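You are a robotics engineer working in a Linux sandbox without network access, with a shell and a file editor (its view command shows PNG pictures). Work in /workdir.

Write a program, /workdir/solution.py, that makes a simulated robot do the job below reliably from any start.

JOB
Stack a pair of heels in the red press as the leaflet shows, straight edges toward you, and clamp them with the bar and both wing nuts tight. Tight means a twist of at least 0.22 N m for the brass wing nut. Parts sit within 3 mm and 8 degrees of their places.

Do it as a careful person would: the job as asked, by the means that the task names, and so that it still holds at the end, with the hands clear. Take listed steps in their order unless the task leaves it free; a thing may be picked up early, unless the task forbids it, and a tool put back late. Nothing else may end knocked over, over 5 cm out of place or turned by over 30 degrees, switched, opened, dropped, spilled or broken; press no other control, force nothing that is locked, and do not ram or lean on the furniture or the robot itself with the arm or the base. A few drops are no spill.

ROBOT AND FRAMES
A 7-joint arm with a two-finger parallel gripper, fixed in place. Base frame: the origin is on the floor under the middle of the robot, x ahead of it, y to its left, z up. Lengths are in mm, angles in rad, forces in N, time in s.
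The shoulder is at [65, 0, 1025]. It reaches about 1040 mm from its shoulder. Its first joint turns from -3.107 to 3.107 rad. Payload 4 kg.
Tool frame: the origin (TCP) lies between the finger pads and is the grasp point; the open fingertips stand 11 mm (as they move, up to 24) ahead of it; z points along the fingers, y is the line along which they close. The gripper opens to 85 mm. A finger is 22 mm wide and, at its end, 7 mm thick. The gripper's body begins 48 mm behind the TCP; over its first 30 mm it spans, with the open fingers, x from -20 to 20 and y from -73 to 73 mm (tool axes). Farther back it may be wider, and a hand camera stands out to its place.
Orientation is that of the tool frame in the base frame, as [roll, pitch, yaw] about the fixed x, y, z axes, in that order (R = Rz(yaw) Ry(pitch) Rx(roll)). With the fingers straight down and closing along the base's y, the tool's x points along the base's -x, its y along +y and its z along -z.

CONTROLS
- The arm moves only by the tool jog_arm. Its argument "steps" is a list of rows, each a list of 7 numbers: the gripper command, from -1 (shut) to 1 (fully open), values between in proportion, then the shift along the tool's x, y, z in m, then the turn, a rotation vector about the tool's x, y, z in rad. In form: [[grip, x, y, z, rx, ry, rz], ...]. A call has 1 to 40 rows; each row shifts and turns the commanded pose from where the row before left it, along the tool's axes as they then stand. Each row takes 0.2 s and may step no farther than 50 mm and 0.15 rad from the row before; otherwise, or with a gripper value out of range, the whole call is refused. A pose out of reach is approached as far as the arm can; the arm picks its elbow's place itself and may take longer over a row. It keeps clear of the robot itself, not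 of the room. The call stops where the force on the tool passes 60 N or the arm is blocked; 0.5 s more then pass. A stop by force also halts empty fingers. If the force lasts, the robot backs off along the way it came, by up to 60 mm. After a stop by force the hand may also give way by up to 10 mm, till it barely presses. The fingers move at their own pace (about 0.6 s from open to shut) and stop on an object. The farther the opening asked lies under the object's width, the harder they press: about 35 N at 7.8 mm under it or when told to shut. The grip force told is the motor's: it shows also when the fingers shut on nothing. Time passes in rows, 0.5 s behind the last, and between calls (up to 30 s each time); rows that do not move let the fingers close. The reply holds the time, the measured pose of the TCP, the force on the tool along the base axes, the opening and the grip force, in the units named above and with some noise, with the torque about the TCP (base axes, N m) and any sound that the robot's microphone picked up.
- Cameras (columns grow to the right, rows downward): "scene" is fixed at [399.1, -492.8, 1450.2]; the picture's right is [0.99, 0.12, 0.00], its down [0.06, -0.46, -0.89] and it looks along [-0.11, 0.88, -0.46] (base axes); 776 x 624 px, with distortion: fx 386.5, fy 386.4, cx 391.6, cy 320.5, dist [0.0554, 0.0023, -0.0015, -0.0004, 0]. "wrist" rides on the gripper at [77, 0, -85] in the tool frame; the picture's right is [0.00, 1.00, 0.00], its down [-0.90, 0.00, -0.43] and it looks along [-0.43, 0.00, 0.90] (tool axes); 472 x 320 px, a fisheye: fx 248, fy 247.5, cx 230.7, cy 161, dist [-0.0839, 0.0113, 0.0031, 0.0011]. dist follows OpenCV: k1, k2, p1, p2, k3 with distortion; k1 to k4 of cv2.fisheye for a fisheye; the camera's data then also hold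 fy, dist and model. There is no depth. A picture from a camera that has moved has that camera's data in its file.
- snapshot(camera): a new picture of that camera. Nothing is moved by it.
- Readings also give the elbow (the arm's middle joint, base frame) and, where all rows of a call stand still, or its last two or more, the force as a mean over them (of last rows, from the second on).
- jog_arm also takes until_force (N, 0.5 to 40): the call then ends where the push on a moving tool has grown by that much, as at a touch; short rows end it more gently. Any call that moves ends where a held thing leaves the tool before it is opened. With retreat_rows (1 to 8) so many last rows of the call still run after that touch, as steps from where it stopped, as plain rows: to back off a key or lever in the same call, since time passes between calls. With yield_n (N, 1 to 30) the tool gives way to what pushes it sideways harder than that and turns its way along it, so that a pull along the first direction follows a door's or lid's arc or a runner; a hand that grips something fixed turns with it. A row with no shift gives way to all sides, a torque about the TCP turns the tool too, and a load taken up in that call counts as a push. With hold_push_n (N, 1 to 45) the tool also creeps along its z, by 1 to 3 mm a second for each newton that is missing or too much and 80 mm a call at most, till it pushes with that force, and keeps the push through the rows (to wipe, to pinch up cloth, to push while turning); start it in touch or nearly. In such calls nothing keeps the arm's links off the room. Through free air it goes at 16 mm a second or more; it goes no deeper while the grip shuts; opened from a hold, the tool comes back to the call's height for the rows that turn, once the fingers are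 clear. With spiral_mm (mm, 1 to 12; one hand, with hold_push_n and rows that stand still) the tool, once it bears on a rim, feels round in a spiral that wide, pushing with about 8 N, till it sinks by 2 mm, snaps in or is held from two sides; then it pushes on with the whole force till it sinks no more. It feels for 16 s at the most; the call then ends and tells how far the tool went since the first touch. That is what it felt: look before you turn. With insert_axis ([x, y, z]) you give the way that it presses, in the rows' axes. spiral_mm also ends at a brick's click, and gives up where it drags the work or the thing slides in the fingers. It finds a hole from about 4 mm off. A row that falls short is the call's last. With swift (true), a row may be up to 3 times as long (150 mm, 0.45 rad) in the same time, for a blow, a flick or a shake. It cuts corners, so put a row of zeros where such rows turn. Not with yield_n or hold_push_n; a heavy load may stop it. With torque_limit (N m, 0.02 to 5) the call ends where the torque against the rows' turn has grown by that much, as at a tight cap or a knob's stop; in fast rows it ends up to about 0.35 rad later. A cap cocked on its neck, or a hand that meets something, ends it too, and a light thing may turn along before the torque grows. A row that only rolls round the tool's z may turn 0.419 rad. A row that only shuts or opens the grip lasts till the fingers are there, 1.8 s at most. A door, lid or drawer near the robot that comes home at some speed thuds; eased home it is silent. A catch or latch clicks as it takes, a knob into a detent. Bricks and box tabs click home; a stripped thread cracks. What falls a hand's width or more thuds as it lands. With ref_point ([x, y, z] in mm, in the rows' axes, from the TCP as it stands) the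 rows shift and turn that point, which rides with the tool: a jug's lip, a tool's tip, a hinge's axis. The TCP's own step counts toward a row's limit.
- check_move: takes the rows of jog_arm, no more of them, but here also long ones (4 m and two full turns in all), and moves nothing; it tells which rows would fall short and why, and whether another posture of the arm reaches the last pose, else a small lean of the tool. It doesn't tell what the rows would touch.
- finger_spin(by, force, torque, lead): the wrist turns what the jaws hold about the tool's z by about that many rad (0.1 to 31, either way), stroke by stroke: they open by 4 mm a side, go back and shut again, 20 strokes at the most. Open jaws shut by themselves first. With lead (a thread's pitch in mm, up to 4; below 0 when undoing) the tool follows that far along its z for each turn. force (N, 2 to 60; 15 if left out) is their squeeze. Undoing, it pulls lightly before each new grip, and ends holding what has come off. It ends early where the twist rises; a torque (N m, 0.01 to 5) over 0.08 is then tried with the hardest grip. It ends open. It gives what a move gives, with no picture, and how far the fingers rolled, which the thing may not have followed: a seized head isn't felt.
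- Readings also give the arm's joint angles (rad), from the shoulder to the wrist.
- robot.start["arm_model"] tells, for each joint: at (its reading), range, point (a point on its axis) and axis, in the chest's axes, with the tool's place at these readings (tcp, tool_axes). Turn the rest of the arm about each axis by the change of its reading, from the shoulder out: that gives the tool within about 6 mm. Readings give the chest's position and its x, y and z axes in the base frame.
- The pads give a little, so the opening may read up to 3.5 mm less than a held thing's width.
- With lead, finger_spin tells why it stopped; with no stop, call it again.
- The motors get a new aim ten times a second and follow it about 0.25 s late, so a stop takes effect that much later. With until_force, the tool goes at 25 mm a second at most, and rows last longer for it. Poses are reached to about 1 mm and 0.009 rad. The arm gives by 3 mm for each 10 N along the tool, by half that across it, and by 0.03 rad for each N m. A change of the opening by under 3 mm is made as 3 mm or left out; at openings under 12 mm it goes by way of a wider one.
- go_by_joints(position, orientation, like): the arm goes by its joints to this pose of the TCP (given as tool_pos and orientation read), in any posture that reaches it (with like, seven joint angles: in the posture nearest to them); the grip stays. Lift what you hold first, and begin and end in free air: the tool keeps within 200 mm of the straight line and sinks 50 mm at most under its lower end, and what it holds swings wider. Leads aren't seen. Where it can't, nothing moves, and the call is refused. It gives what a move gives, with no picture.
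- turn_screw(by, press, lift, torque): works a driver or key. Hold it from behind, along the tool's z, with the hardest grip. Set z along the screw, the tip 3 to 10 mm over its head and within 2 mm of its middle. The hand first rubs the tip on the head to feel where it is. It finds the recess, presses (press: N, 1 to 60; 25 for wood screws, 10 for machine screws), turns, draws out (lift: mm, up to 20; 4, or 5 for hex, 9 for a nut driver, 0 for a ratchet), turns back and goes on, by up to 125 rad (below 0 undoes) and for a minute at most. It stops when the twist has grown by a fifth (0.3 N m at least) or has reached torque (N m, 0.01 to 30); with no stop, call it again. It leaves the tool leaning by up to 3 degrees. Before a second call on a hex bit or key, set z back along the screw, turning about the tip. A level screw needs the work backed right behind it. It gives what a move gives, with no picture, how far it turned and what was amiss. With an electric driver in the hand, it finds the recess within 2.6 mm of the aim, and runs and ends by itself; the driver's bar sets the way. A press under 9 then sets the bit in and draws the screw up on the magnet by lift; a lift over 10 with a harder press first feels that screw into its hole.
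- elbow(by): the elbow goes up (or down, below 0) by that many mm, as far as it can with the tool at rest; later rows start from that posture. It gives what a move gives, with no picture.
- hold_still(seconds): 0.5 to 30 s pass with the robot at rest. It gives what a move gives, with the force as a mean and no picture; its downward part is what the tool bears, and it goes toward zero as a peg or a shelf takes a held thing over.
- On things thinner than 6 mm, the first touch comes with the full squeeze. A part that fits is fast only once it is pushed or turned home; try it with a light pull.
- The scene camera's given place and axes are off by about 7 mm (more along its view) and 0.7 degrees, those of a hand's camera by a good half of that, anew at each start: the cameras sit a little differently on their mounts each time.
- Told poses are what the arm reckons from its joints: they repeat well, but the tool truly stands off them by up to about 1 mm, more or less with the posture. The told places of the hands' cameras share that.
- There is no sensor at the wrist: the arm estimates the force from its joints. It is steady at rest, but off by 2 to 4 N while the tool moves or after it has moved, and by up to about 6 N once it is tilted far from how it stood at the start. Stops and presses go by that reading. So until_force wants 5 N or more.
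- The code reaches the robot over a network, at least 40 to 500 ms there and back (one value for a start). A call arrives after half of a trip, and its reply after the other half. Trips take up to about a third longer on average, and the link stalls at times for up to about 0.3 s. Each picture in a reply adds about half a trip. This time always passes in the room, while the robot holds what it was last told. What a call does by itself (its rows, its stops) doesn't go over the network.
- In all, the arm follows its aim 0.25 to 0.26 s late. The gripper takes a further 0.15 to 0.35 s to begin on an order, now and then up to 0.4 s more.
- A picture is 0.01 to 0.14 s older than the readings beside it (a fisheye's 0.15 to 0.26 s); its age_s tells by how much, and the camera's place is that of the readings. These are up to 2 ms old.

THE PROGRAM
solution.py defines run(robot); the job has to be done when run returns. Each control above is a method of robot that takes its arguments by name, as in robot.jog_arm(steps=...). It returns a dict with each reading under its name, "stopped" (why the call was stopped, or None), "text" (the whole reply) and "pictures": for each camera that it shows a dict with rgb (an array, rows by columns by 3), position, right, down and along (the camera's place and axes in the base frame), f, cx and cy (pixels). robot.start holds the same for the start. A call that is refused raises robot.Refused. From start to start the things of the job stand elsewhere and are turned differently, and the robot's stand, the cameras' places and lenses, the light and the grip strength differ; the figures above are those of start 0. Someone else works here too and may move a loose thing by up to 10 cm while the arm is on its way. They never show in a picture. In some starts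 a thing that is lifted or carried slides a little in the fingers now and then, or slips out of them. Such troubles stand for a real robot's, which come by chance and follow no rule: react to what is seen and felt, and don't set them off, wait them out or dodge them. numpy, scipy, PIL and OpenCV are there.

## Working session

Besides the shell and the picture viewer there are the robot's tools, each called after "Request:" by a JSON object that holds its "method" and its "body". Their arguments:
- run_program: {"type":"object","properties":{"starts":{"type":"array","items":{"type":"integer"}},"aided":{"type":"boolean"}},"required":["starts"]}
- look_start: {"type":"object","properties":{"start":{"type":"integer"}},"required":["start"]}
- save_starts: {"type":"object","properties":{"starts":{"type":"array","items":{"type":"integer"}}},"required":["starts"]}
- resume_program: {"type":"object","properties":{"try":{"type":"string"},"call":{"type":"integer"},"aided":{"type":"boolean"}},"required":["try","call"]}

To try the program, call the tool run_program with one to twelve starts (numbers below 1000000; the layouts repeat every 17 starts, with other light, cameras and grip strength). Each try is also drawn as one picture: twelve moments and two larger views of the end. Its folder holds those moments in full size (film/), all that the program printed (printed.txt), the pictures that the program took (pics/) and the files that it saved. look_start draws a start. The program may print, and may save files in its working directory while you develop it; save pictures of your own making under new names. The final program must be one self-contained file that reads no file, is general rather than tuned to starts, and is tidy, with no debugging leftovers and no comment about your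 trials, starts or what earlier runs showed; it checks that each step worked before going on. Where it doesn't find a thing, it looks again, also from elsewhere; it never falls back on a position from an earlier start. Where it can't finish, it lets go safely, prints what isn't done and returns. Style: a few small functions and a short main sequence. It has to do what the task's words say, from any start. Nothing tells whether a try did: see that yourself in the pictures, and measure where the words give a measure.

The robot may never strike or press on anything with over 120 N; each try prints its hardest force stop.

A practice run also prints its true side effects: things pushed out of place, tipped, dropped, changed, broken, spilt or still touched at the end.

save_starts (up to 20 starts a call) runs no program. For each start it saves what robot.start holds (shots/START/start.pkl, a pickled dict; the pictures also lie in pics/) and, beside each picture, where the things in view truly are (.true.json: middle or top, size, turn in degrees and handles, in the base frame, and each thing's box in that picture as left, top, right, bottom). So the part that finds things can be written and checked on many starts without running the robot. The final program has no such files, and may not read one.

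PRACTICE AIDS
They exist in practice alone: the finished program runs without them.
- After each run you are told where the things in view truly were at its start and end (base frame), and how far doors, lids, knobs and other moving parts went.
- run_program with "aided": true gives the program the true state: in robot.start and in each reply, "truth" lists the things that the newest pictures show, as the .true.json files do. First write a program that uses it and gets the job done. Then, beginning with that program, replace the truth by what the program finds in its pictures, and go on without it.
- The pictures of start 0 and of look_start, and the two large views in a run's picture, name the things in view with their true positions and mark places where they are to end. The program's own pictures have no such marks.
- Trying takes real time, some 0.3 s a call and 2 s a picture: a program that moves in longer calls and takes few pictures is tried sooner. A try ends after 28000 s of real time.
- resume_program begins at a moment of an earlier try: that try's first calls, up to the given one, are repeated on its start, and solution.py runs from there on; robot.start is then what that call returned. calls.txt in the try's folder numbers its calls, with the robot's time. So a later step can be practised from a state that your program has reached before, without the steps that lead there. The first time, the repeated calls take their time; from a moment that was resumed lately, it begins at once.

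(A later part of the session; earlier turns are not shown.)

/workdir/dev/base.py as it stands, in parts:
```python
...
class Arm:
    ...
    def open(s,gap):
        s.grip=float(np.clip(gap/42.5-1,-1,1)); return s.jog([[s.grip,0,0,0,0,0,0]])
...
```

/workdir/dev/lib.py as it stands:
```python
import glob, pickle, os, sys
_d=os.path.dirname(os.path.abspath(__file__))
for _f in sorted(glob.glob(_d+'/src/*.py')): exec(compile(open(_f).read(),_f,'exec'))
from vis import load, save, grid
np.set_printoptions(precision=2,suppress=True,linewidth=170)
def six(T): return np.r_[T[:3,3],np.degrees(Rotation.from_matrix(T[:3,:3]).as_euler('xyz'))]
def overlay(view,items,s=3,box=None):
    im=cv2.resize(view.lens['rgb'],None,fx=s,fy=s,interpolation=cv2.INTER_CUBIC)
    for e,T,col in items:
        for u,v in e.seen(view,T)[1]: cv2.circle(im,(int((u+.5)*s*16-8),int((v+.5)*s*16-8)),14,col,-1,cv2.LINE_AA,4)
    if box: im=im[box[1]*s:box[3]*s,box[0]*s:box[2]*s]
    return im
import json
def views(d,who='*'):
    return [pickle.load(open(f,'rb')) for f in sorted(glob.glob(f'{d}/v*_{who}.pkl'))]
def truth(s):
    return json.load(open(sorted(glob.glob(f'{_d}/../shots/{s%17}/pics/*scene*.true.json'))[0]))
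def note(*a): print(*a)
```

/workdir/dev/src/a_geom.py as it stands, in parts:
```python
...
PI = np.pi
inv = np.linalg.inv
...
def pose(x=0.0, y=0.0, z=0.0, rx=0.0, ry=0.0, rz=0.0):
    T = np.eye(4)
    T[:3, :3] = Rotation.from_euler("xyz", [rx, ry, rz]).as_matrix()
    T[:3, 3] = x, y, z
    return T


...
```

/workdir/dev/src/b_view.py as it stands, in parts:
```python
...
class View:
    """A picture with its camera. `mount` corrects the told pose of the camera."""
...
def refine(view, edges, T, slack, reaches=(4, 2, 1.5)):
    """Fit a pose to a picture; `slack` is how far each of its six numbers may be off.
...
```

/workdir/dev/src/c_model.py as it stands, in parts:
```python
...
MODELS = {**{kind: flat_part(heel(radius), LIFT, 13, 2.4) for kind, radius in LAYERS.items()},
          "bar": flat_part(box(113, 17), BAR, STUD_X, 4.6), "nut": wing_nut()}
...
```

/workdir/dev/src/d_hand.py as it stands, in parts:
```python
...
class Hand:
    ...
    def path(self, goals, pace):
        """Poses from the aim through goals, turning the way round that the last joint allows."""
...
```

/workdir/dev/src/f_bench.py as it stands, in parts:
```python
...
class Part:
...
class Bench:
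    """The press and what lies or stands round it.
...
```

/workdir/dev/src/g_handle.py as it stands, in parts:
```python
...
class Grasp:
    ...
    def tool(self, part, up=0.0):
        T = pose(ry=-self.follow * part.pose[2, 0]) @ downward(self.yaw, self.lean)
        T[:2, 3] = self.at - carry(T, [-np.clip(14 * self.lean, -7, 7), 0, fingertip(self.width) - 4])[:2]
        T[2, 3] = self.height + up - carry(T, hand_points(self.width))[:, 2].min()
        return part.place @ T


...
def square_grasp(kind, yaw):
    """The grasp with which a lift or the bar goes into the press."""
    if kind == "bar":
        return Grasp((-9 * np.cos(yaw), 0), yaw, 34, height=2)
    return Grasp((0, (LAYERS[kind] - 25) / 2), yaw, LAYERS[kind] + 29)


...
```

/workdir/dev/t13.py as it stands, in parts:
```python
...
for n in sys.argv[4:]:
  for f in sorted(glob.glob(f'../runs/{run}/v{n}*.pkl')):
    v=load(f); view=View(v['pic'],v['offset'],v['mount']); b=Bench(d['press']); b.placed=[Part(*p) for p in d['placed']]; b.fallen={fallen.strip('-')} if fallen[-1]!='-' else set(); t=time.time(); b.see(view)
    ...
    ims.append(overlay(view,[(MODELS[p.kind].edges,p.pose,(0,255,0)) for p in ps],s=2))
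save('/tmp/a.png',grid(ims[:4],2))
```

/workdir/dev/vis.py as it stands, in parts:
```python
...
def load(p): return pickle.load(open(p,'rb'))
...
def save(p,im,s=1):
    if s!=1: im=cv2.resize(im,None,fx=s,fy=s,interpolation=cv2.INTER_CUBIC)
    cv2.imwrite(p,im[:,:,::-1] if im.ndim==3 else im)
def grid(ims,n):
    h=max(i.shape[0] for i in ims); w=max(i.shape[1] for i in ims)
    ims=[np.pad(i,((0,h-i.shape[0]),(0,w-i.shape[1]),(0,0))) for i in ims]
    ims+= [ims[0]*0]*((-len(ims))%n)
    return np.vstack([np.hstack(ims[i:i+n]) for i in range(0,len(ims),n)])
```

View /workdir/runs/027_start5/film.png

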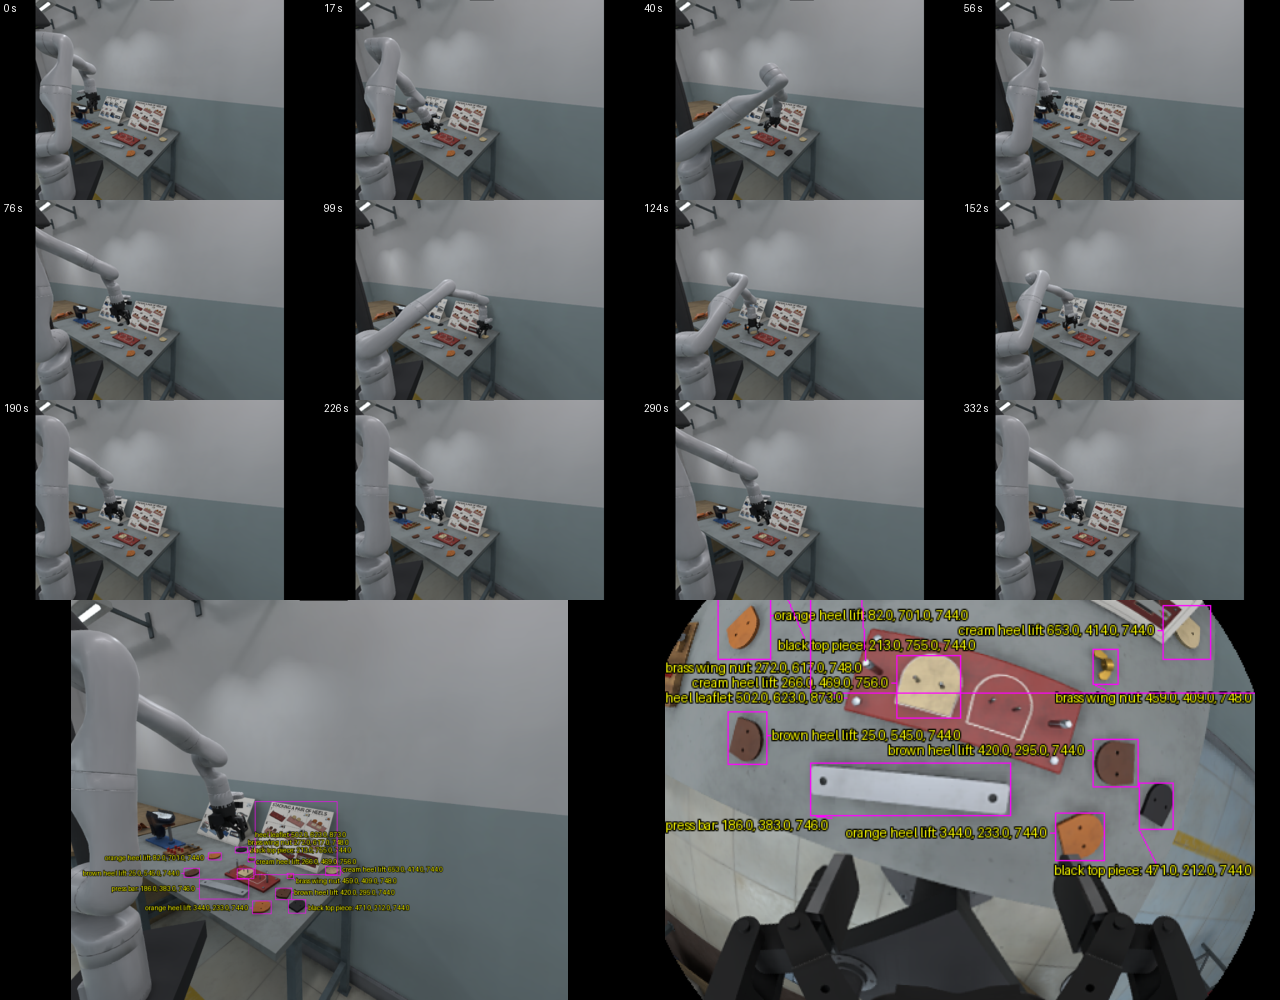

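View /workdir/runs/027_start8/film.png

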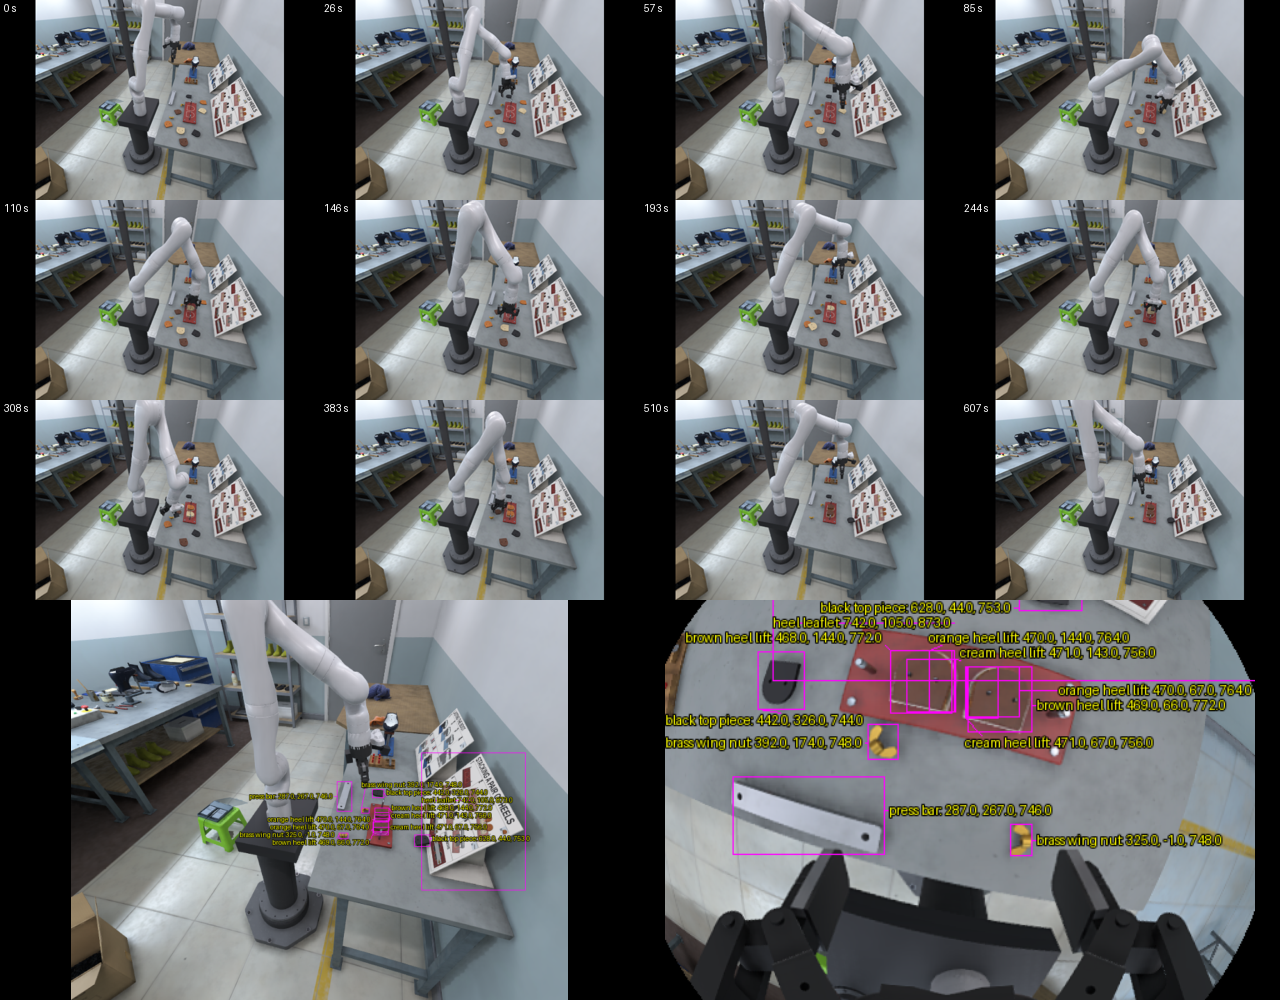

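```bash
cd /workdir && grep -v -e stroke runs/027_start4/printed.txt | sed -n 1,75p | cut -c1-150; ls runs/027_start4/v*line_up* | sed 's/.*\///' | tr '\n' ' '; echo; sed -n 1,32p runs/027_start8/printed.txt | cut -c1-150
```

```text
[('cream', -146, 123), ('orange', -263, 170), ('brown', 278, 129), ('cream', 272, -92), ('orange', 167, -103), ('brown', -174, -129), ('black', -195, 
KEEP step0 43 60.0
near cream 0.96 [0.32 0.56 0.04 0.   0.   0.11]
took cream level 0.63 gap 58.9 59.0 at [-147.  124.    0.    0.    0.  150.] 85.9
 line_up 0.88 slip [ 0.09  0.9  -0.48 -0.18 -0.07 -0.19] off [ 0.48  0.5  44.63 -0.18 -0.29 -0.29] lag [-0.19  0.36]
 line_up 0.96 slip [ 0.43  0.83 -0.46 -0.08 -0.18 -0.25] off [ 0.35 -0.07 34.62  0.32 -0.06 -0.  ] lag [-0.26  0.62]
down cream -1 [ 0.35  0.67  0.53  0.04 -0.06 -0.  ] [0.8, 0.0, 0.0] 103.3
KEEP step1 67 105.5
near cream 0.12 [-0.23 -0.35 -0.    0.    0.    1.42]
not there cream
near cream 0.96 [ 0.29 -0.04  0.    0.    0.   -0.16]
took cream level 0.61 gap 58.9 59.0 at [ 254. -168.    0.    0.    0.  140.] 132.3
 line_up 0.42 slip [ 0.97  0.5  -0.07  0.42  0.29 -0.71] off [ 0.74  0.12 44.37  0.53  0.41 -0.35] lag [0.82 0.31]
stack ('cream', 1): the cream part is not seen well in the fingers
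KEEP trouble92 92 140.3
shift cream yaw 0 w 59.0 lean 0 [ 252.16 -166.45] [ 240. -170.] -0.0
near cream 0.96 [-0.21  0.43 -0.    0.    0.   -0.02]
took cream level 0.5 gap 58.9 59.0 at [ 252. -167.   -0.    0.    0.  140.] 202.6
near cream 0.95 [ 0.07 -0.39 -0.    0.    0.   -0.06]
took cream level 0.3 gap 58.9 59.0 at [ 240. -168.    0.    0.    0.  139.] 229.3
 line_up 0.92 slip [ 0.54 -0.43 -0.24  0.12 -0.19 -0.08] off [-0.09 -0.43 43.74 -0.01  0.09 -0.09] lag [ 0.64 -0.02]
 line_up 0.96 slip [ 0.51 -0.09 -0.46  0.08 -0.4  -0.18] off [ 0.17 -0.07 34.19 -0.05 -0.13 -0.16] lag [0.78 0.35]
down cream 1 [ 0.18  0.54  0.58  0.08 -0.13 -0.16] [0.8, 0.1, -1.2] 244.3
KEEP step2 148 246.5
near orange 0.99 [ 0.06  0.31 -0.07  0.    0.    0.12]
took orange level 0.61 gap 57.7 57.5 at [ 168. -103.   -0.    0.    0.  -39.] 264.3
 line_up 0.93 slip [ 0.18  0.6  -0.8  -0.06  0.26  0.12] off [-0.42  0.03 36.74 -0.06  0.16  0.13] lag [0.73 0.02]
 line_up 0.32 slip [-1.63  1.54  0.    0.04 -2.69  1.51] off [-2.27  0.55 27.71  0.04 -2.79  1.49] lag [ 1.26 -0.28]
stack ('orange', -1): the orange part is not seen well in the fingers
KEEP trouble166 166 272.2
near orange 0.97 [ 0.35  0.13 -0.04  0.    0.   -0.01]
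took orange level 0.57 gap 57.7 57.5 at [ 165. -100.   -0.    0.    0.  -37.] 325.6
 line_up 0.45 slip [-1.22  1.08 -0.83 -0.55  5.41 -0.64] off [-1.6  -0.3  35.6  -0.37  5.24 -0.54] lag [0.92 0.64]
 line_up 0.53 slip [-1.6   0.93 -0.89 -1.    5.88 -0.44] off [-0.14 -0.15 26.97 -0.12  0.39  0.47] lag [1.2  0.91]
down orange -1 [ 0.99  0.42  1.47 -0.12  0.39  0.29] [3.3, -0.9, -0.6] 337.5
KEEP step3 207 339.6
near orange 0.99 [-0.28 -0.46 -0.07  0.    0.   -0.43]
took orange level 0.88 gap 57.4 57.5 at [-264.  170.   -0.    0.    0.  100.] 355.4
 line_up 0.55 slip [-1.14 -0.29 -0.89  0.1  -3.85  0.01] off [-0.67 -0.09 37.53 -0.2  -4.08  0.25] lag [-0.2   0.36]
 line_up 0.49 slip [-0.89 -0.31 -0.8   0.1  -3.11  0.1 ] off [ 0.19  0.23 27.8  -0.18  0.67 -0.18] lag [-0.25  0.02]
down orange 1 [ 0.19  0.23 25.9  -0.18  0.67 -0.18] [0.8, 0.3, -2.2] 367.3
 line_up 0.64 slip [-0.81 -0.11 -0.84 -0.45 -0.28  0.02] off [-0.38  0.11 36.09 -0.41 -0.12  0.48] lag [-0.21  0.36]
 line_up 0.61 slip [-0.82 -0.01 -0.84 -0.17 -0.31  0.17] off [-0.55  0.17 27.17  0.17  0.19  0.61] lag [ 0.   -0.06]
down orange 1 [-0.69  0.46 25.17  0.17  0.19  0.61] [0.2, -0.4, 0.5] 375.2
stack ('orange', 1): the orange part did not slide down to its seat
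KEEP trouble234 234 375.2
near orange 1.0 [-0.15 -0.09 -0.07  0.    0.   -0.13]
took orange level 0.65 gap 57.4 57.5 at [-261.  168.   -0.    0.    0.  100.] 427.4
 line_up 0.91 slip [ 0.03  0.09 -0.72  0.09 -0.4   0.02] off [-0.09 -0.16 36.51  0.31 -0.41  0.09] lag [0.53 0.19]
 line_up 0.85 slip [-0.05 -0.14 -0.69  0.13 -0.41  0.02] off [ 0.71  0.12 26.93  0.24 -0.01  0.08] lag [-0.    0.72]
 line_up 0.89 slip [ 0.1  -0.08 -0.74  0.08 -0.57 -0.1 ] off [-0.24 -0.35 27.11  0.2  -0.17 -0.04] lag [0.37 0.8 ]
down orange 1 [-0.59  0.43  0.21  0.2  -0.17 -0.04] [1.3, 1.0, -2.7] 444.0
KEEP step4 278 446.1
near brown 0.99 [ 0.05  0.4  -0.09  0.    0.    0.14]
took brown level 0.74 gap 56.1 56.0 at [-175. -129.   -0.    0.    0.  -18.] 463.5
 line_up 0.85 slip [ 0.05  0.75 -0.68 -0.07  0.26  0.26] off [-0.47  1.99 28.11 -0.31  0.44  0.41] lag [-0.7  -1.28]
 line_up 0.87 slip [-0.1   0.84 -0.74 -0.21  0.36  0.37] off [-0.26 -0.05 18.1  -0.15  0.19 -0.01] lag [-0.57 -1.29]
down brown -1 [-0.19  0.45  0.1  -0.15  0.19 -0.01] [-0.6, -0.4, -2.2] 474.4
KEEP step5 299 476.4
shift brown yaw 0 w 56.0 lean 0 [278.04 128.88] [210. 110.] 1.05
near brown 0.99 [ 0.13  0.22 -0.05  0.    0.    0.38]
took brown level 0.84 gap 56.1 56.0 at [ 279.  128.   -0.    0.    0. -115.] 498.9
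near brown 0.97 [-0.56 -0.44 -0.05  0.    0.    0.3 ]
took brown level 0.91 gap 56.1 56.0 at [209. 111.  -0.   0.   0. -55.] 528.0
 line_up 0.88 slip [ 0.01 -0.15 -0.76  0.17 -0.31  0.27] off [ 0.31  0.42 27.95  0.11 -0.43  0.11] lag [-0.32 -0.23]
 line_up 0.85 slip [ 0.54  0.01 -0.75 -0.05 -0.3   0.37] off [-0.05 -0.5  18.39 -0.11 -0.42  0.13] lag [0.6  0.01]
down brown 1 [ 0.24  0.63  0.39 -0.11 -0.42  0.13] [1.6, -0.2, -1.9] 539.9
KEEP step6 338 542.0
near black 0.97 [ 0.16  0.54 -0.08  0.    0.    0.1 ]
took black level 0.8 gap 52.1 54.5 at [187.  23.  -0.   0.   0. -70.] 558.9
 line_up 0.57 slip [-0.24  0.5  -0.31 -0.23  1.17  0.05] off [-0.31  1.09 21.16 -0.63  1.35 -0.16] lag [-0.7  -0.47]
 line_up 0.64 slip [ 0.06  0.57 -0.31 -0.65  0.61 -0.43] off [-0.07 -0.77 11.77 -0.46 -0.42 -0.64] lag [ 0.02 -0.27]
 line_up 0.53 slip [-0.14  0.37 -0.25 -0.37  0.5   0.1 ] off [-0.01  0.15 11.35  0.11  0.22  0.4 ] lag [-0.4  -0.32]
down black -1 [-0.12 -0.03  0.54 -0.18  0.34  0.45] [1.2, -0.5, 0.7] 572.1
KEEP step7 362 574.2
v017_line_up.pkl v018_line_up.pkl v024_line_up.pkl v033_line_up.pkl v034_line_up.pkl v037_line_up.pkl v038_line_up.pkl v045_line_up.pkl v046_line_up.pkl v049_line_up.pkl v050_line_up.pkl v051_line_up.pkl v052_line_up.pkl v059_line_up.pkl v060_line_up.pkl v061_line_up.pkl v064_line_up.pkl v065_line_up.pkl v070_line_up.pkl v071_line_up.pkl v074_line_up.pkl v075_line_up.pkl v076_line_up.pkl v079_line_up.pkl v086_line_up.pkl v087_line_up.pkl v090_line_up.pkl v091_line_up.pkl v120_line_up.pkl v121_line_up.pkl v132_line_up.pkl v133_line_up.pkl 
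[('black', -221, -26), ('cream', -39, 102), ('cream', 213, -57), ('orange', 177, -157), ('orange', -156, 108), ('brown', 24, -100), ('brown', 302, -25
KEEP step0 40 65.0
near cream 0.89 [-0.37  0.61  0.01  0.    0.    0.27]
took cream level 1.04 gap 58.9 59.0 at [-40. 102.   0.   0.   0.  64.] 87.5
 line_up 0.96 slip [ 0.45  0.87 -0.58 -0.02 -0.17  0.  ] off [ 1.48  0.71 43.64 -0.01 -0.05  0.15] lag [0.19 1.14]
 line_up 0.96 slip [-0.17  0.65 -0.64 -0.15 -0.1   0.02] off [-0.37 -0.61 34.1  -0.14  0.02  0.14] lag [0.47 0.99]
 line_up 0.96 slip [ 0.31  0.55 -0.67 -0.09 -0.1   0.1 ] off [ 0.61  0.3  34.09 -0.09  0.02  0.22] lag [0.12 1.42]
 line_up 0.92 slip [-0.23  0.59 -0.88  0.03  0.   -0.02] off [-0.7   0.41 34.44  0.03  0.12  0.13] lag [-0.21  1.04]
 line_up 0.97 slip [-0.03  0.69 -0.89 -0.02 -0.08 -0.04] off [ 0.07 -0.53 34.14 -0.01  0.04  0.08] lag [0.38 0.98]
down cream -1 [ 0.27  0.18  0.54 -0.01  0.04  0.08] [-1.7, -0.8, 0.5] 109.5
KEEP step1 70 111.5
shift cream yaw 0 w 59.0 lean 0 [213.3  -56.96] [180. -30.] -1.57
near cream 0.97 [-0.08  0.03 -0.03  0.    0.    0.3 ]
took cream level 0.78 gap 58.9 59.0 at [213. -57.  -0.   0.   0. -87.] 128.5
near cream 0.91 [-0.17 -0.05 -0.04  0.    0.   -0.18]
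took cream level 0.6 gap 58.9 59.0 at [ 180.  -29.   -0.    0.    0. -177.] 159.0
stack ('cream', 1): the arm did not get there (stopped in row 20: the held thing left the tool; the commanded pose is now the measured one)
KEEP trouble97 97 163.6
near cream 0.95 [-0.7  -0.11 -0.54  0.3  -0.23 -0.05]
took cream level 0.0 gap 58.9 59.0 at [ 193. -119.    6.    1.   12.   44.] 227.5
 line_up 0.55 slip [ 0.76  0.28 -0.92 -0.36 -3.78 -0.06] off [ 0.3   0.4  44.58 -0.63 -3.71 -0.02] lag [-0.14 -0.53]
 line_up 0.57 slip [ 0.36  0.39 -1.   -0.47 -3.3   0.08] off [-0.09 -0.06 34.9  -0.34  0.56  0.13] lag [-0.07 -0.4 ]
down cream 1 [-0.49  0.48 33.2  -0.23  0.56  0.12] [-1.1, -1.5, -0.3] 238.3
 line_up 0.74 slip [-0.65 -0.2  -1.16 -0.07 -2.16  0.43] off [-0.18 -0.56 43.87 -0.24 -2.12  0.6 ] lag [0.4 0.3]
 line_up 0.71 slip [-0.66 -0.49 -1.14 -0.31 -1.84  0.64] off [ 0.17  0.44 35.06 -0.12  0.15  0.32] lag [-0.26  0.47]
down cream 1 [ 0.67  0.14  1.86 -0.12  0.15  0.32] [-0.9, -2.7, 2.4] 250.0
KEEP step2 146 252.1
shift orange yaw 1.57 w 57.0 lean 0 [-158.33  107.9 ] [-180.  110.] 0.52
not workable orange [-160.34  109.53    0.01    0.      0.   -173.75]
near orange 0.97 [ 0.49  0.25 -0.07  0.    0.   -0.05]
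took orange level 0.7 gap 57.6 57.5 at [-160.  109.   -0.    0.    0. -174.] 282.3
 line_up 0.76 slip [-0.73  0.67 -1.33 -0.34  1.38  0.26] off [-1.96  0.21 36.07 -0.46  1.56  0.14] lag [ 0.45 -1.09]
```

```bash
cd /workdir/dev && cat > t14.py <<'E'
from lib import *
run=sys.argv[1]; ims=[]
for n in sys.argv[2:]:
    f=glob.glob(f'../runs/{run}/v{n}*.pkl')[0]
    im=load(f)['pic']['rgb'][150:300,140:325]
    im=cv2.resize(im,None,fx=2.6,fy=2.6,interpolation=cv2.INTER_CUBIC)
    im=np.clip(im*1.3,0,255).astype(np.uint8)
    cv2.putText(im,os.path.basename(f)[:-4],(5,20),0,.6,(255,255,0),2); ims.append(im)
save('/tmp/a.png',grid(ims,3))
E
python3 t14.py 027_start4 024 033 037 038 045 046 049 050 079
```

```text
(no output)
```

View /tmp/a.png

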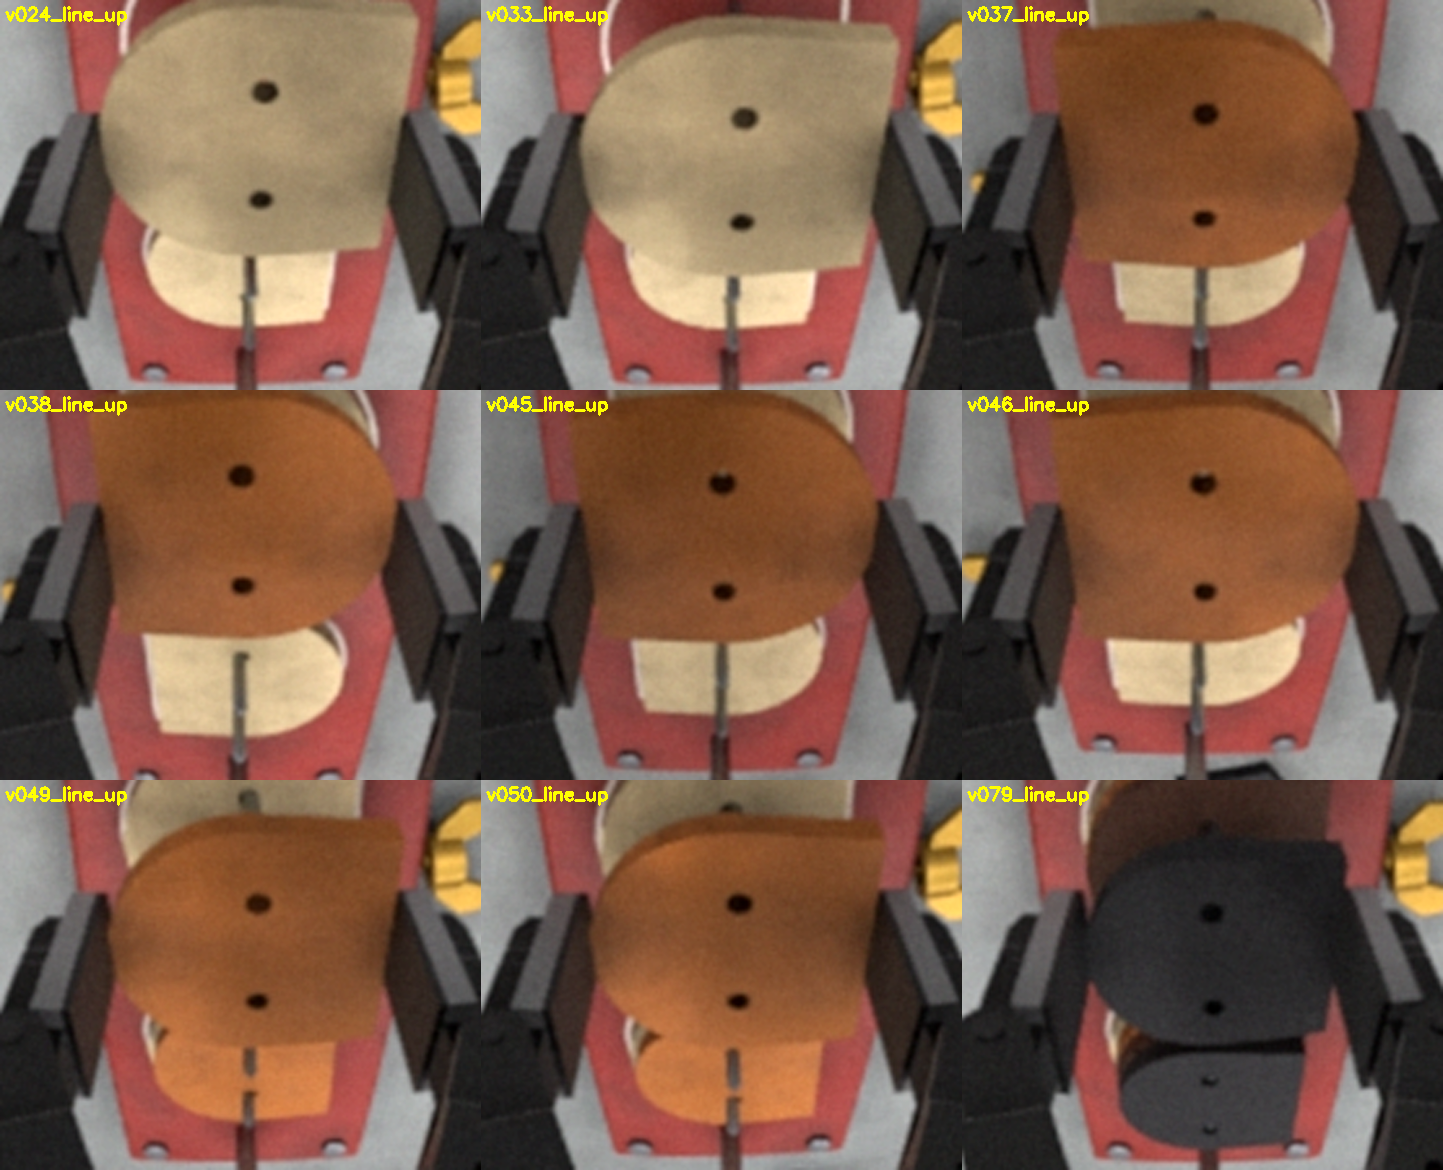

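```bash
cd /workdir/dev && cat > t15.py <<'E'
from lib import *
import time
run=sys.argv[1]; ims=[]
for a in sys.argv[2:]:
    n,kind,side=a.split(':'); side=int(side)
    v=load(glob.glob(f'../runs/{run}/v{n}*.pkl')[0]); view=View(v['pic'],v['offset'],v['mount'])
    g=square_grasp(kind,PI*(side>0)); nominal=v['pose']@inv(g.tool(Part(kind,np.eye(4))))
    t=time.time()
    fits=[refine(view,MODELS[kind].edges,nominal@pose(x,0,z,ry=r),[4,1,4,0.02,0.15,0.05],(6,3,1.5)) for x in (-6,0,6) for z in (-4,0,4) for r in (-.2,0,.2)]
    fits.sort(key=lambda f:-f[1])
    print(n,kind,v['gap'],round(time.time()-t,1))
    for T,s in fits[:3]+[refine(view,MODELS[kind].edges,nominal,[4,1,4,0.02,0.15,0.05],(8,5,3,1.5))]: print('   ',round(s,2),six(inv(nominal)@T))
    ims.append(overlay(view,[(MODELS[kind].edges,fits[0][0],(0,255,0))],s=3,box=(150,140,315,290)))
save('/tmp/a.png',grid(ims,3))
E
python3 t15.py 027_start4 024:cream:1 033:cream:1 037:orange:-1 038:orange:-1 045:orange:-1 049:orange:1 051:orange:1 074:black:-1 079:black:1
```

```text
024 cream 59.2 0.6
    0.96 [ 3.99 -0.37 -2.79 -0.16  0.39 -0.82]
    0.93 [ 4.11 -0.35 -2.64 -0.04  0.12 -0.81]
    0.93 [ 4.07 -0.36 -2.68 -0.11  0.23 -0.84]
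    0.62 [ 1.26 -0.43 -3.74 -0.49 -3.93 -0.25]
033 cream 58.9 0.5
    0.92 [ 0.36 -0.44  0.42  0.11 -0.   -0.07]
    0.92 [ 0.44 -0.43  0.52  0.1  -0.1  -0.08]
    0.92 [ 0.58 -0.43  0.69  0.1  -0.32 -0.08]
    0.92 [ 0.36 -0.44  0.42  0.11 -0.   -0.07]
037 orange 57.7 0.6
    0.97 [ 0.59  0.61 -1.01  0.01 -0.4  -0.15]
    0.95 [ 0.49  0.61 -0.89  0.03 -0.26 -0.2 ]
    0.95 [ 0.46  0.61 -0.85  0.04 -0.27 -0.2 ]
    0.95 [ 0.43  0.61 -0.81  0.03 -0.18 -0.21]
038 orange 57.7 0.5
    0.96 [-3.82  0.66 -3.26 -0.27 -1.28  0.81]
    0.96 [-3.9   0.65 -3.15 -0.29 -1.18  0.79]
    0.95 [-3.74  0.67 -3.39 -0.24 -1.4   0.82]
    0.51 [-1.73  0.63 -3.66 -0.47  3.28  0.09]
045 orange 57.7 0.5
    0.93 [-2.39  0.76 -2.66 -0.51 -0.94  0.94]
    0.93 [-2.45  0.77 -2.6  -0.43 -0.81  0.94]
    0.92 [-2.62  0.76 -2.35 -0.44 -0.56  0.91]
    0.92 [-2.52  0.77 -2.48 -0.43 -0.7   0.94]
049 orange 57.7 0.6
    0.95 [-3.99 -0.5  -4.32 -0.01 -1.09  0.4 ]
    0.95 [-3.81 -0.5  -4.1  -0.05 -1.34  0.49]
    0.95 [-3.86 -0.5  -4.15 -0.01 -1.25  0.46]
    0.95 [-3.86 -0.5  -4.14 -0.01 -1.24  0.47]
051 orange 57.7 0.6
    0.93 [-3.82 -0.27 -4.26 -0.14 -1.17  0.29]
    0.92 [-3.96 -0.27 -4.45 -0.1  -0.99  0.2 ]
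    0.92 [-3.81 -0.27 -4.24 -0.15 -1.22  0.36]
    0.91 [-3.86 -0.26 -4.31 -0.12 -1.11  0.31]
074 black 52.1 0.6
    0.66 [ 4.13  0.63 -5.23 -0.26 -2.16 -0.69]
    0.66 [ 4.14  0.67 -5.26 -0.31 -2.1  -0.54]
    0.66 [ 4.01  0.62 -5.07 -0.17 -2.15 -0.68]
    0.58 [ 2.47  0.61 -3.24 -0.17 -0.74 -0.34]
079 black 52.1 0.6
    0.66 [-8.28 -0.2  -6.32  0.04  0.02  1.39]
    0.62 [-8.54 -0.22 -6.61  0.19  0.31  1.49]
    0.61 [-4.95 -0.23 -2.38 -0.17 -2.74  0.71]
    0.51 [-4.06 -0.29 -1.25  0.21 -3.41  0.23]
```

View /tmp/a.png

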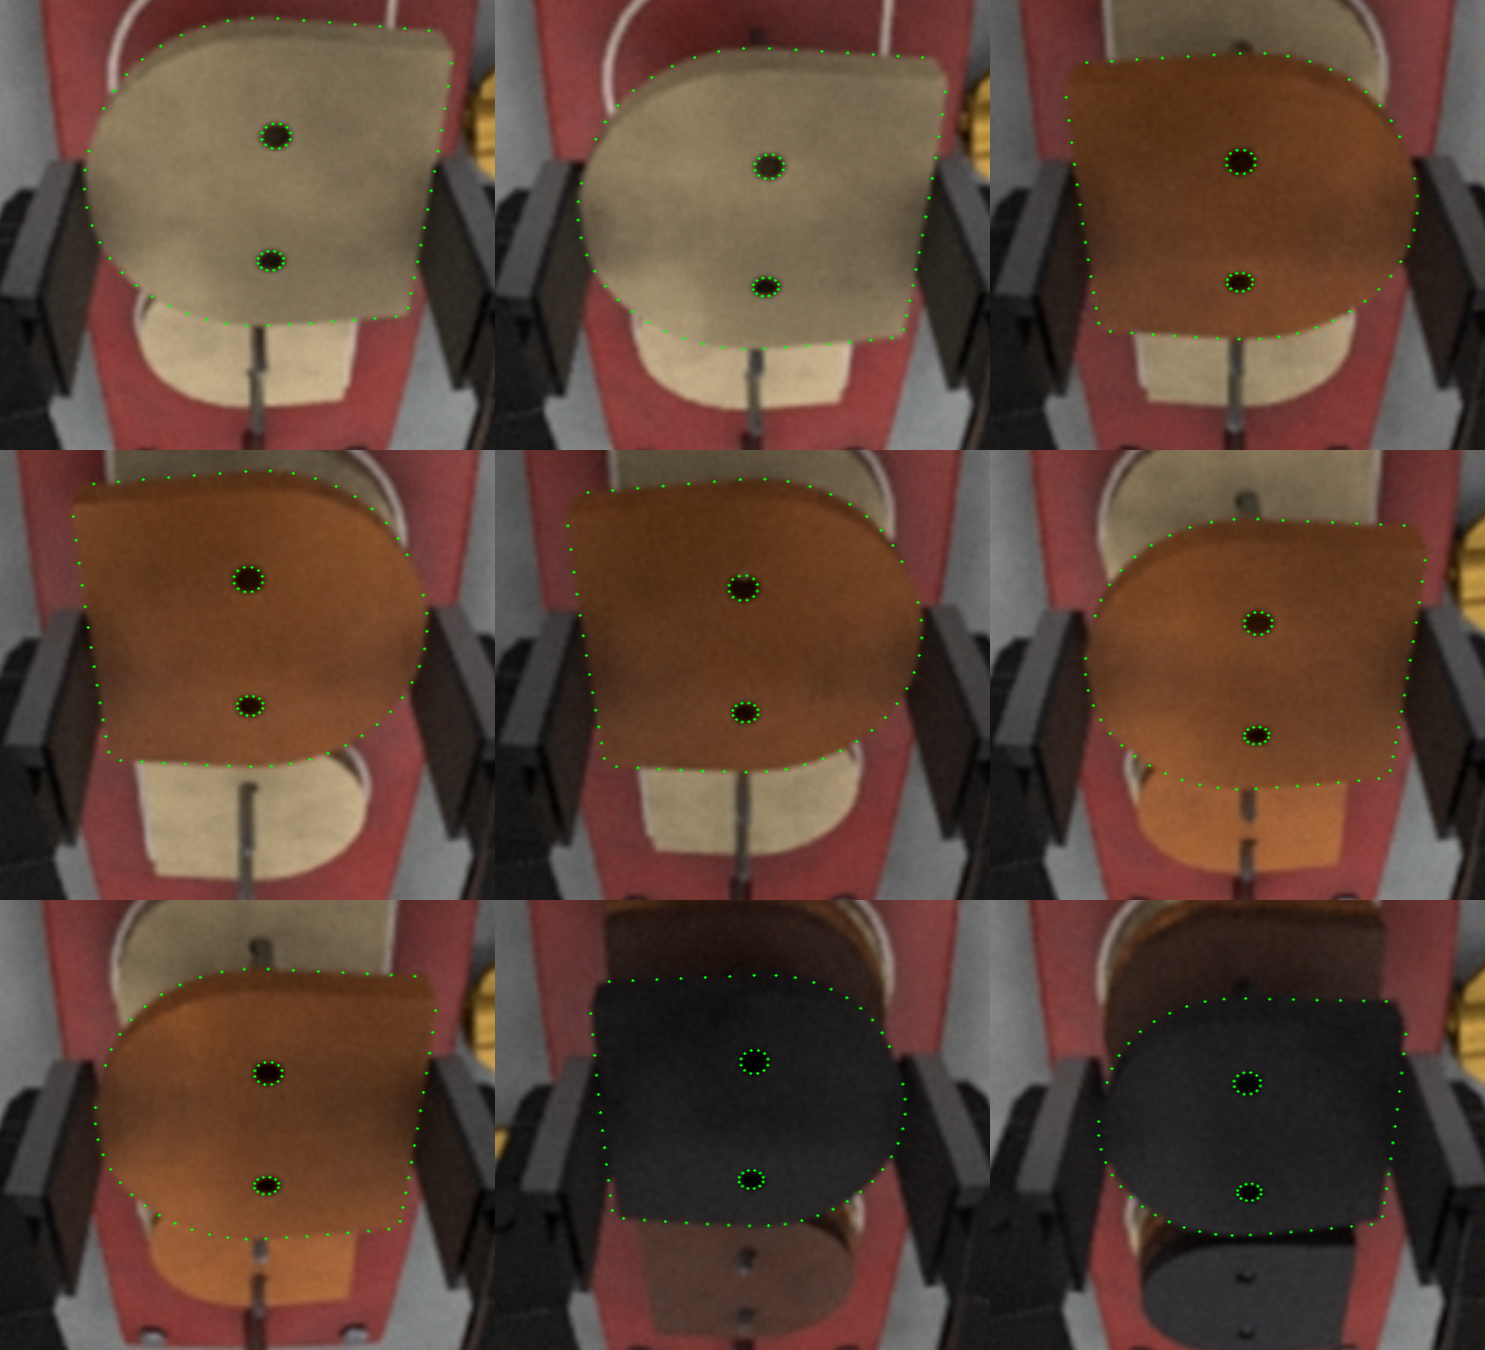

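```bash
cd /workdir/dev && ls ../runs/027_start8/v* | tail -24 | sed 's/.*\///' | tr '\n' ' '; echo; ls ../runs/027_start5/v* | sed -n 11,32p | sed 's/.*\///' | tr '\n' ' '; echo; python3 - <<'E'
from lib import *
for s in range(17):
    t=truth(s)
    if s==0: print(type(t), t if isinstance(t,dict) and len(str(t))<300 else str(t)[:900])
    things=t if isinstance(t,list) else t.get('things',t)
    print(s,[ (x.get('name'),x.get('size')) for x in things if 'leaf' in str(x.get('name'))])
d=pickle.load(open('../runs/027_start8/state_trouble301.pkl','rb')); b=Bench(d['press']); print(np.c_[b.columns,d['foot']][::8].T.round())
d=pickle.load(open('../runs/027_start5/state_trouble124.pkl','rb')); b=Bench(d['press']); print(np.c_[b.columns,d['foot']][::8].T.round())
E
```

```text
v051_close_in.pkl v052_look_again.pkl v053_line_up.pkl v054_line_up.pkl v055_line_up.pkl v056_close_in.pkl v057_look_again.pkl v058_survey.pkl v059_survey.pkl v060_survey.pkl v061_survey.pkl v062_survey.pkl v063_survey.pkl v064_survey.pkl v065_survey.pkl v066_close_in.pkl v067_survey.pkl v068_survey.pkl v069_survey.pkl v070_survey.pkl v071_survey.pkl v072_survey.pkl v073_survey.pkl v074_survey.pkl 
v011_survey.pkl v012_survey.pkl v013_survey.pkl v014_survey.pkl v015_close_in.pkl v016_look_again.pkl v017_close_in.pkl v018_close_in.pkl v019_look_again.pkl v020_close_in.pkl v021_look_again.pkl v022_line_up.pkl v023_line_up.pkl v024_survey.pkl v025_survey.pkl v026_survey.pkl v027_survey.pkl v028_survey.pkl v029_survey.pkl v030_survey.pkl v031_survey.pkl v032_survey.pkl 
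<class 'dict'> {'time_s': 0.0, 'things': [{'name': 'cream heel lift', 'centre': [359.0, 610.0, 744.0], 'size': [60.0, 59.0, 8.0], 'yaw': 32.0, 'tilt': 0, 'foot_top_z': [740.0, 748.0], 'box': [412, 350, 433, 363]}, {'name': 'cream heel lift', 'centre': [689.0, 320.0, 744.0], 'size': [60.0, 59.0, 8.0], 'yaw': -67.0, 'tilt': 0, 'foot_top_z': [740.0, 748.0], 'box': [527, 415, 556, 434]}, {'name': 'orange heel lift', 'centre': [581.0, 270.0, 744.0], 'size': [57.0, 57.0, 8.0], 'yaw': 87.0, 'tilt': 0, 'foot_top_z': [740.0, 748.0], 'box': [491, 424, 516, 444]}, {'name': 'orange heel lift', 'centre': [206.0, 557.0, 744.0], 'size': [57.0, 57.0, 8.0], 'yaw': -143.0, 'tilt': 0, 'foot_top_z': [740.0, 748.0], 'box': [362, 354, 382, 368]}, {'name': 'brown heel lift', 'centre': [290.0, 518.0, 744.0], 'size': [54.0, 56.0, 8.0], 'yaw': 142.0, 'tilt': 0, 'foot_top_z': [740.0, 748.0], 'box': [389, 362, 410, 376]}, {'name'
0 []
1 []
2 []
3 []
4 []
5 []
6 []
7 []
8 []
9 []
10 []
11 []
12 []
13 [('heel leaflet', [420.0, 193.0, 265.0])]
14 [('heel leaflet', [420.0, 193.0, 265.0])]
15 []
16 [('heel leaflet', [420.0, 193.0, 265.0])]
[[-440. -420. -400. -380. -360. -340. -320. -300. -280. -260. -240. -220. -200. -180. -160. -140. -120. -100.  -80.  -60.  -40.  -20.    0.   20.   40.   60.   80.
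   100.  120.  140.  160.  180.  200.  220.  240.  260.  280.  300.  320.  340.  360.]
 [1000.  178.  178.  177.  178.  178. 1000. 1000. 1000. 1000.  203.  185.  177.  177.  178.  178.  178.  177.  177.  178.  178.  178.  177.  177.  178.  175.  175.
   175.  175.  175.  175.  175.  177. 1000. 1000. 1000. 1000. 1000. 1000. 1000. 1000.]]
[[-440. -420. -400. -380. -360. -340. -320. -300. -280. -260. -240. -220. -200. -180. -160. -140. -120. -100.  -80.  -60.  -40.  -20.    0.   20.   40.   60.   80.
   100.  120.  140.  160.  180.  200.  220.  240.  260.  280.  300.  320.  340.  360.]
 [1000.  178.  178.  178.  178.  178. 1000. 1000. 1000. 1000. 1000.  208.  208.  182.  180.  180.  180.  180.  180.  180.  182.  182.  182.  182.  182.  182.  183.
   182.  182.  182.  183.  182.  182.  183. 1000. 1000. 1000. 1000. 1000. 1000. 1000.]]
```

```bash
cd /workdir/dev && python3 - <<'E'
from lib import *
ims=[]
for run,n in [('027_start8','064'),('027_start8','066'),('027_start5','026'),('027_start5','025'),('027_start5','016'),('027_start5','017')]:
    f=glob.glob(f'../runs/{run}/v{n}*.pkl')[0]
    im=cv2.resize(load(f)['pic']['rgb'],None,fx=1.5,fy=1.5,interpolation=cv2.INTER_CUBIC)
    cv2.putText(im,run+os.path.basename(f)[:-4],(5,20),0,.6,(255,255,0),2); ims.append(im)
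save('/tmp/a.png',grid(ims,2))
E
```

```text
(no output)
```

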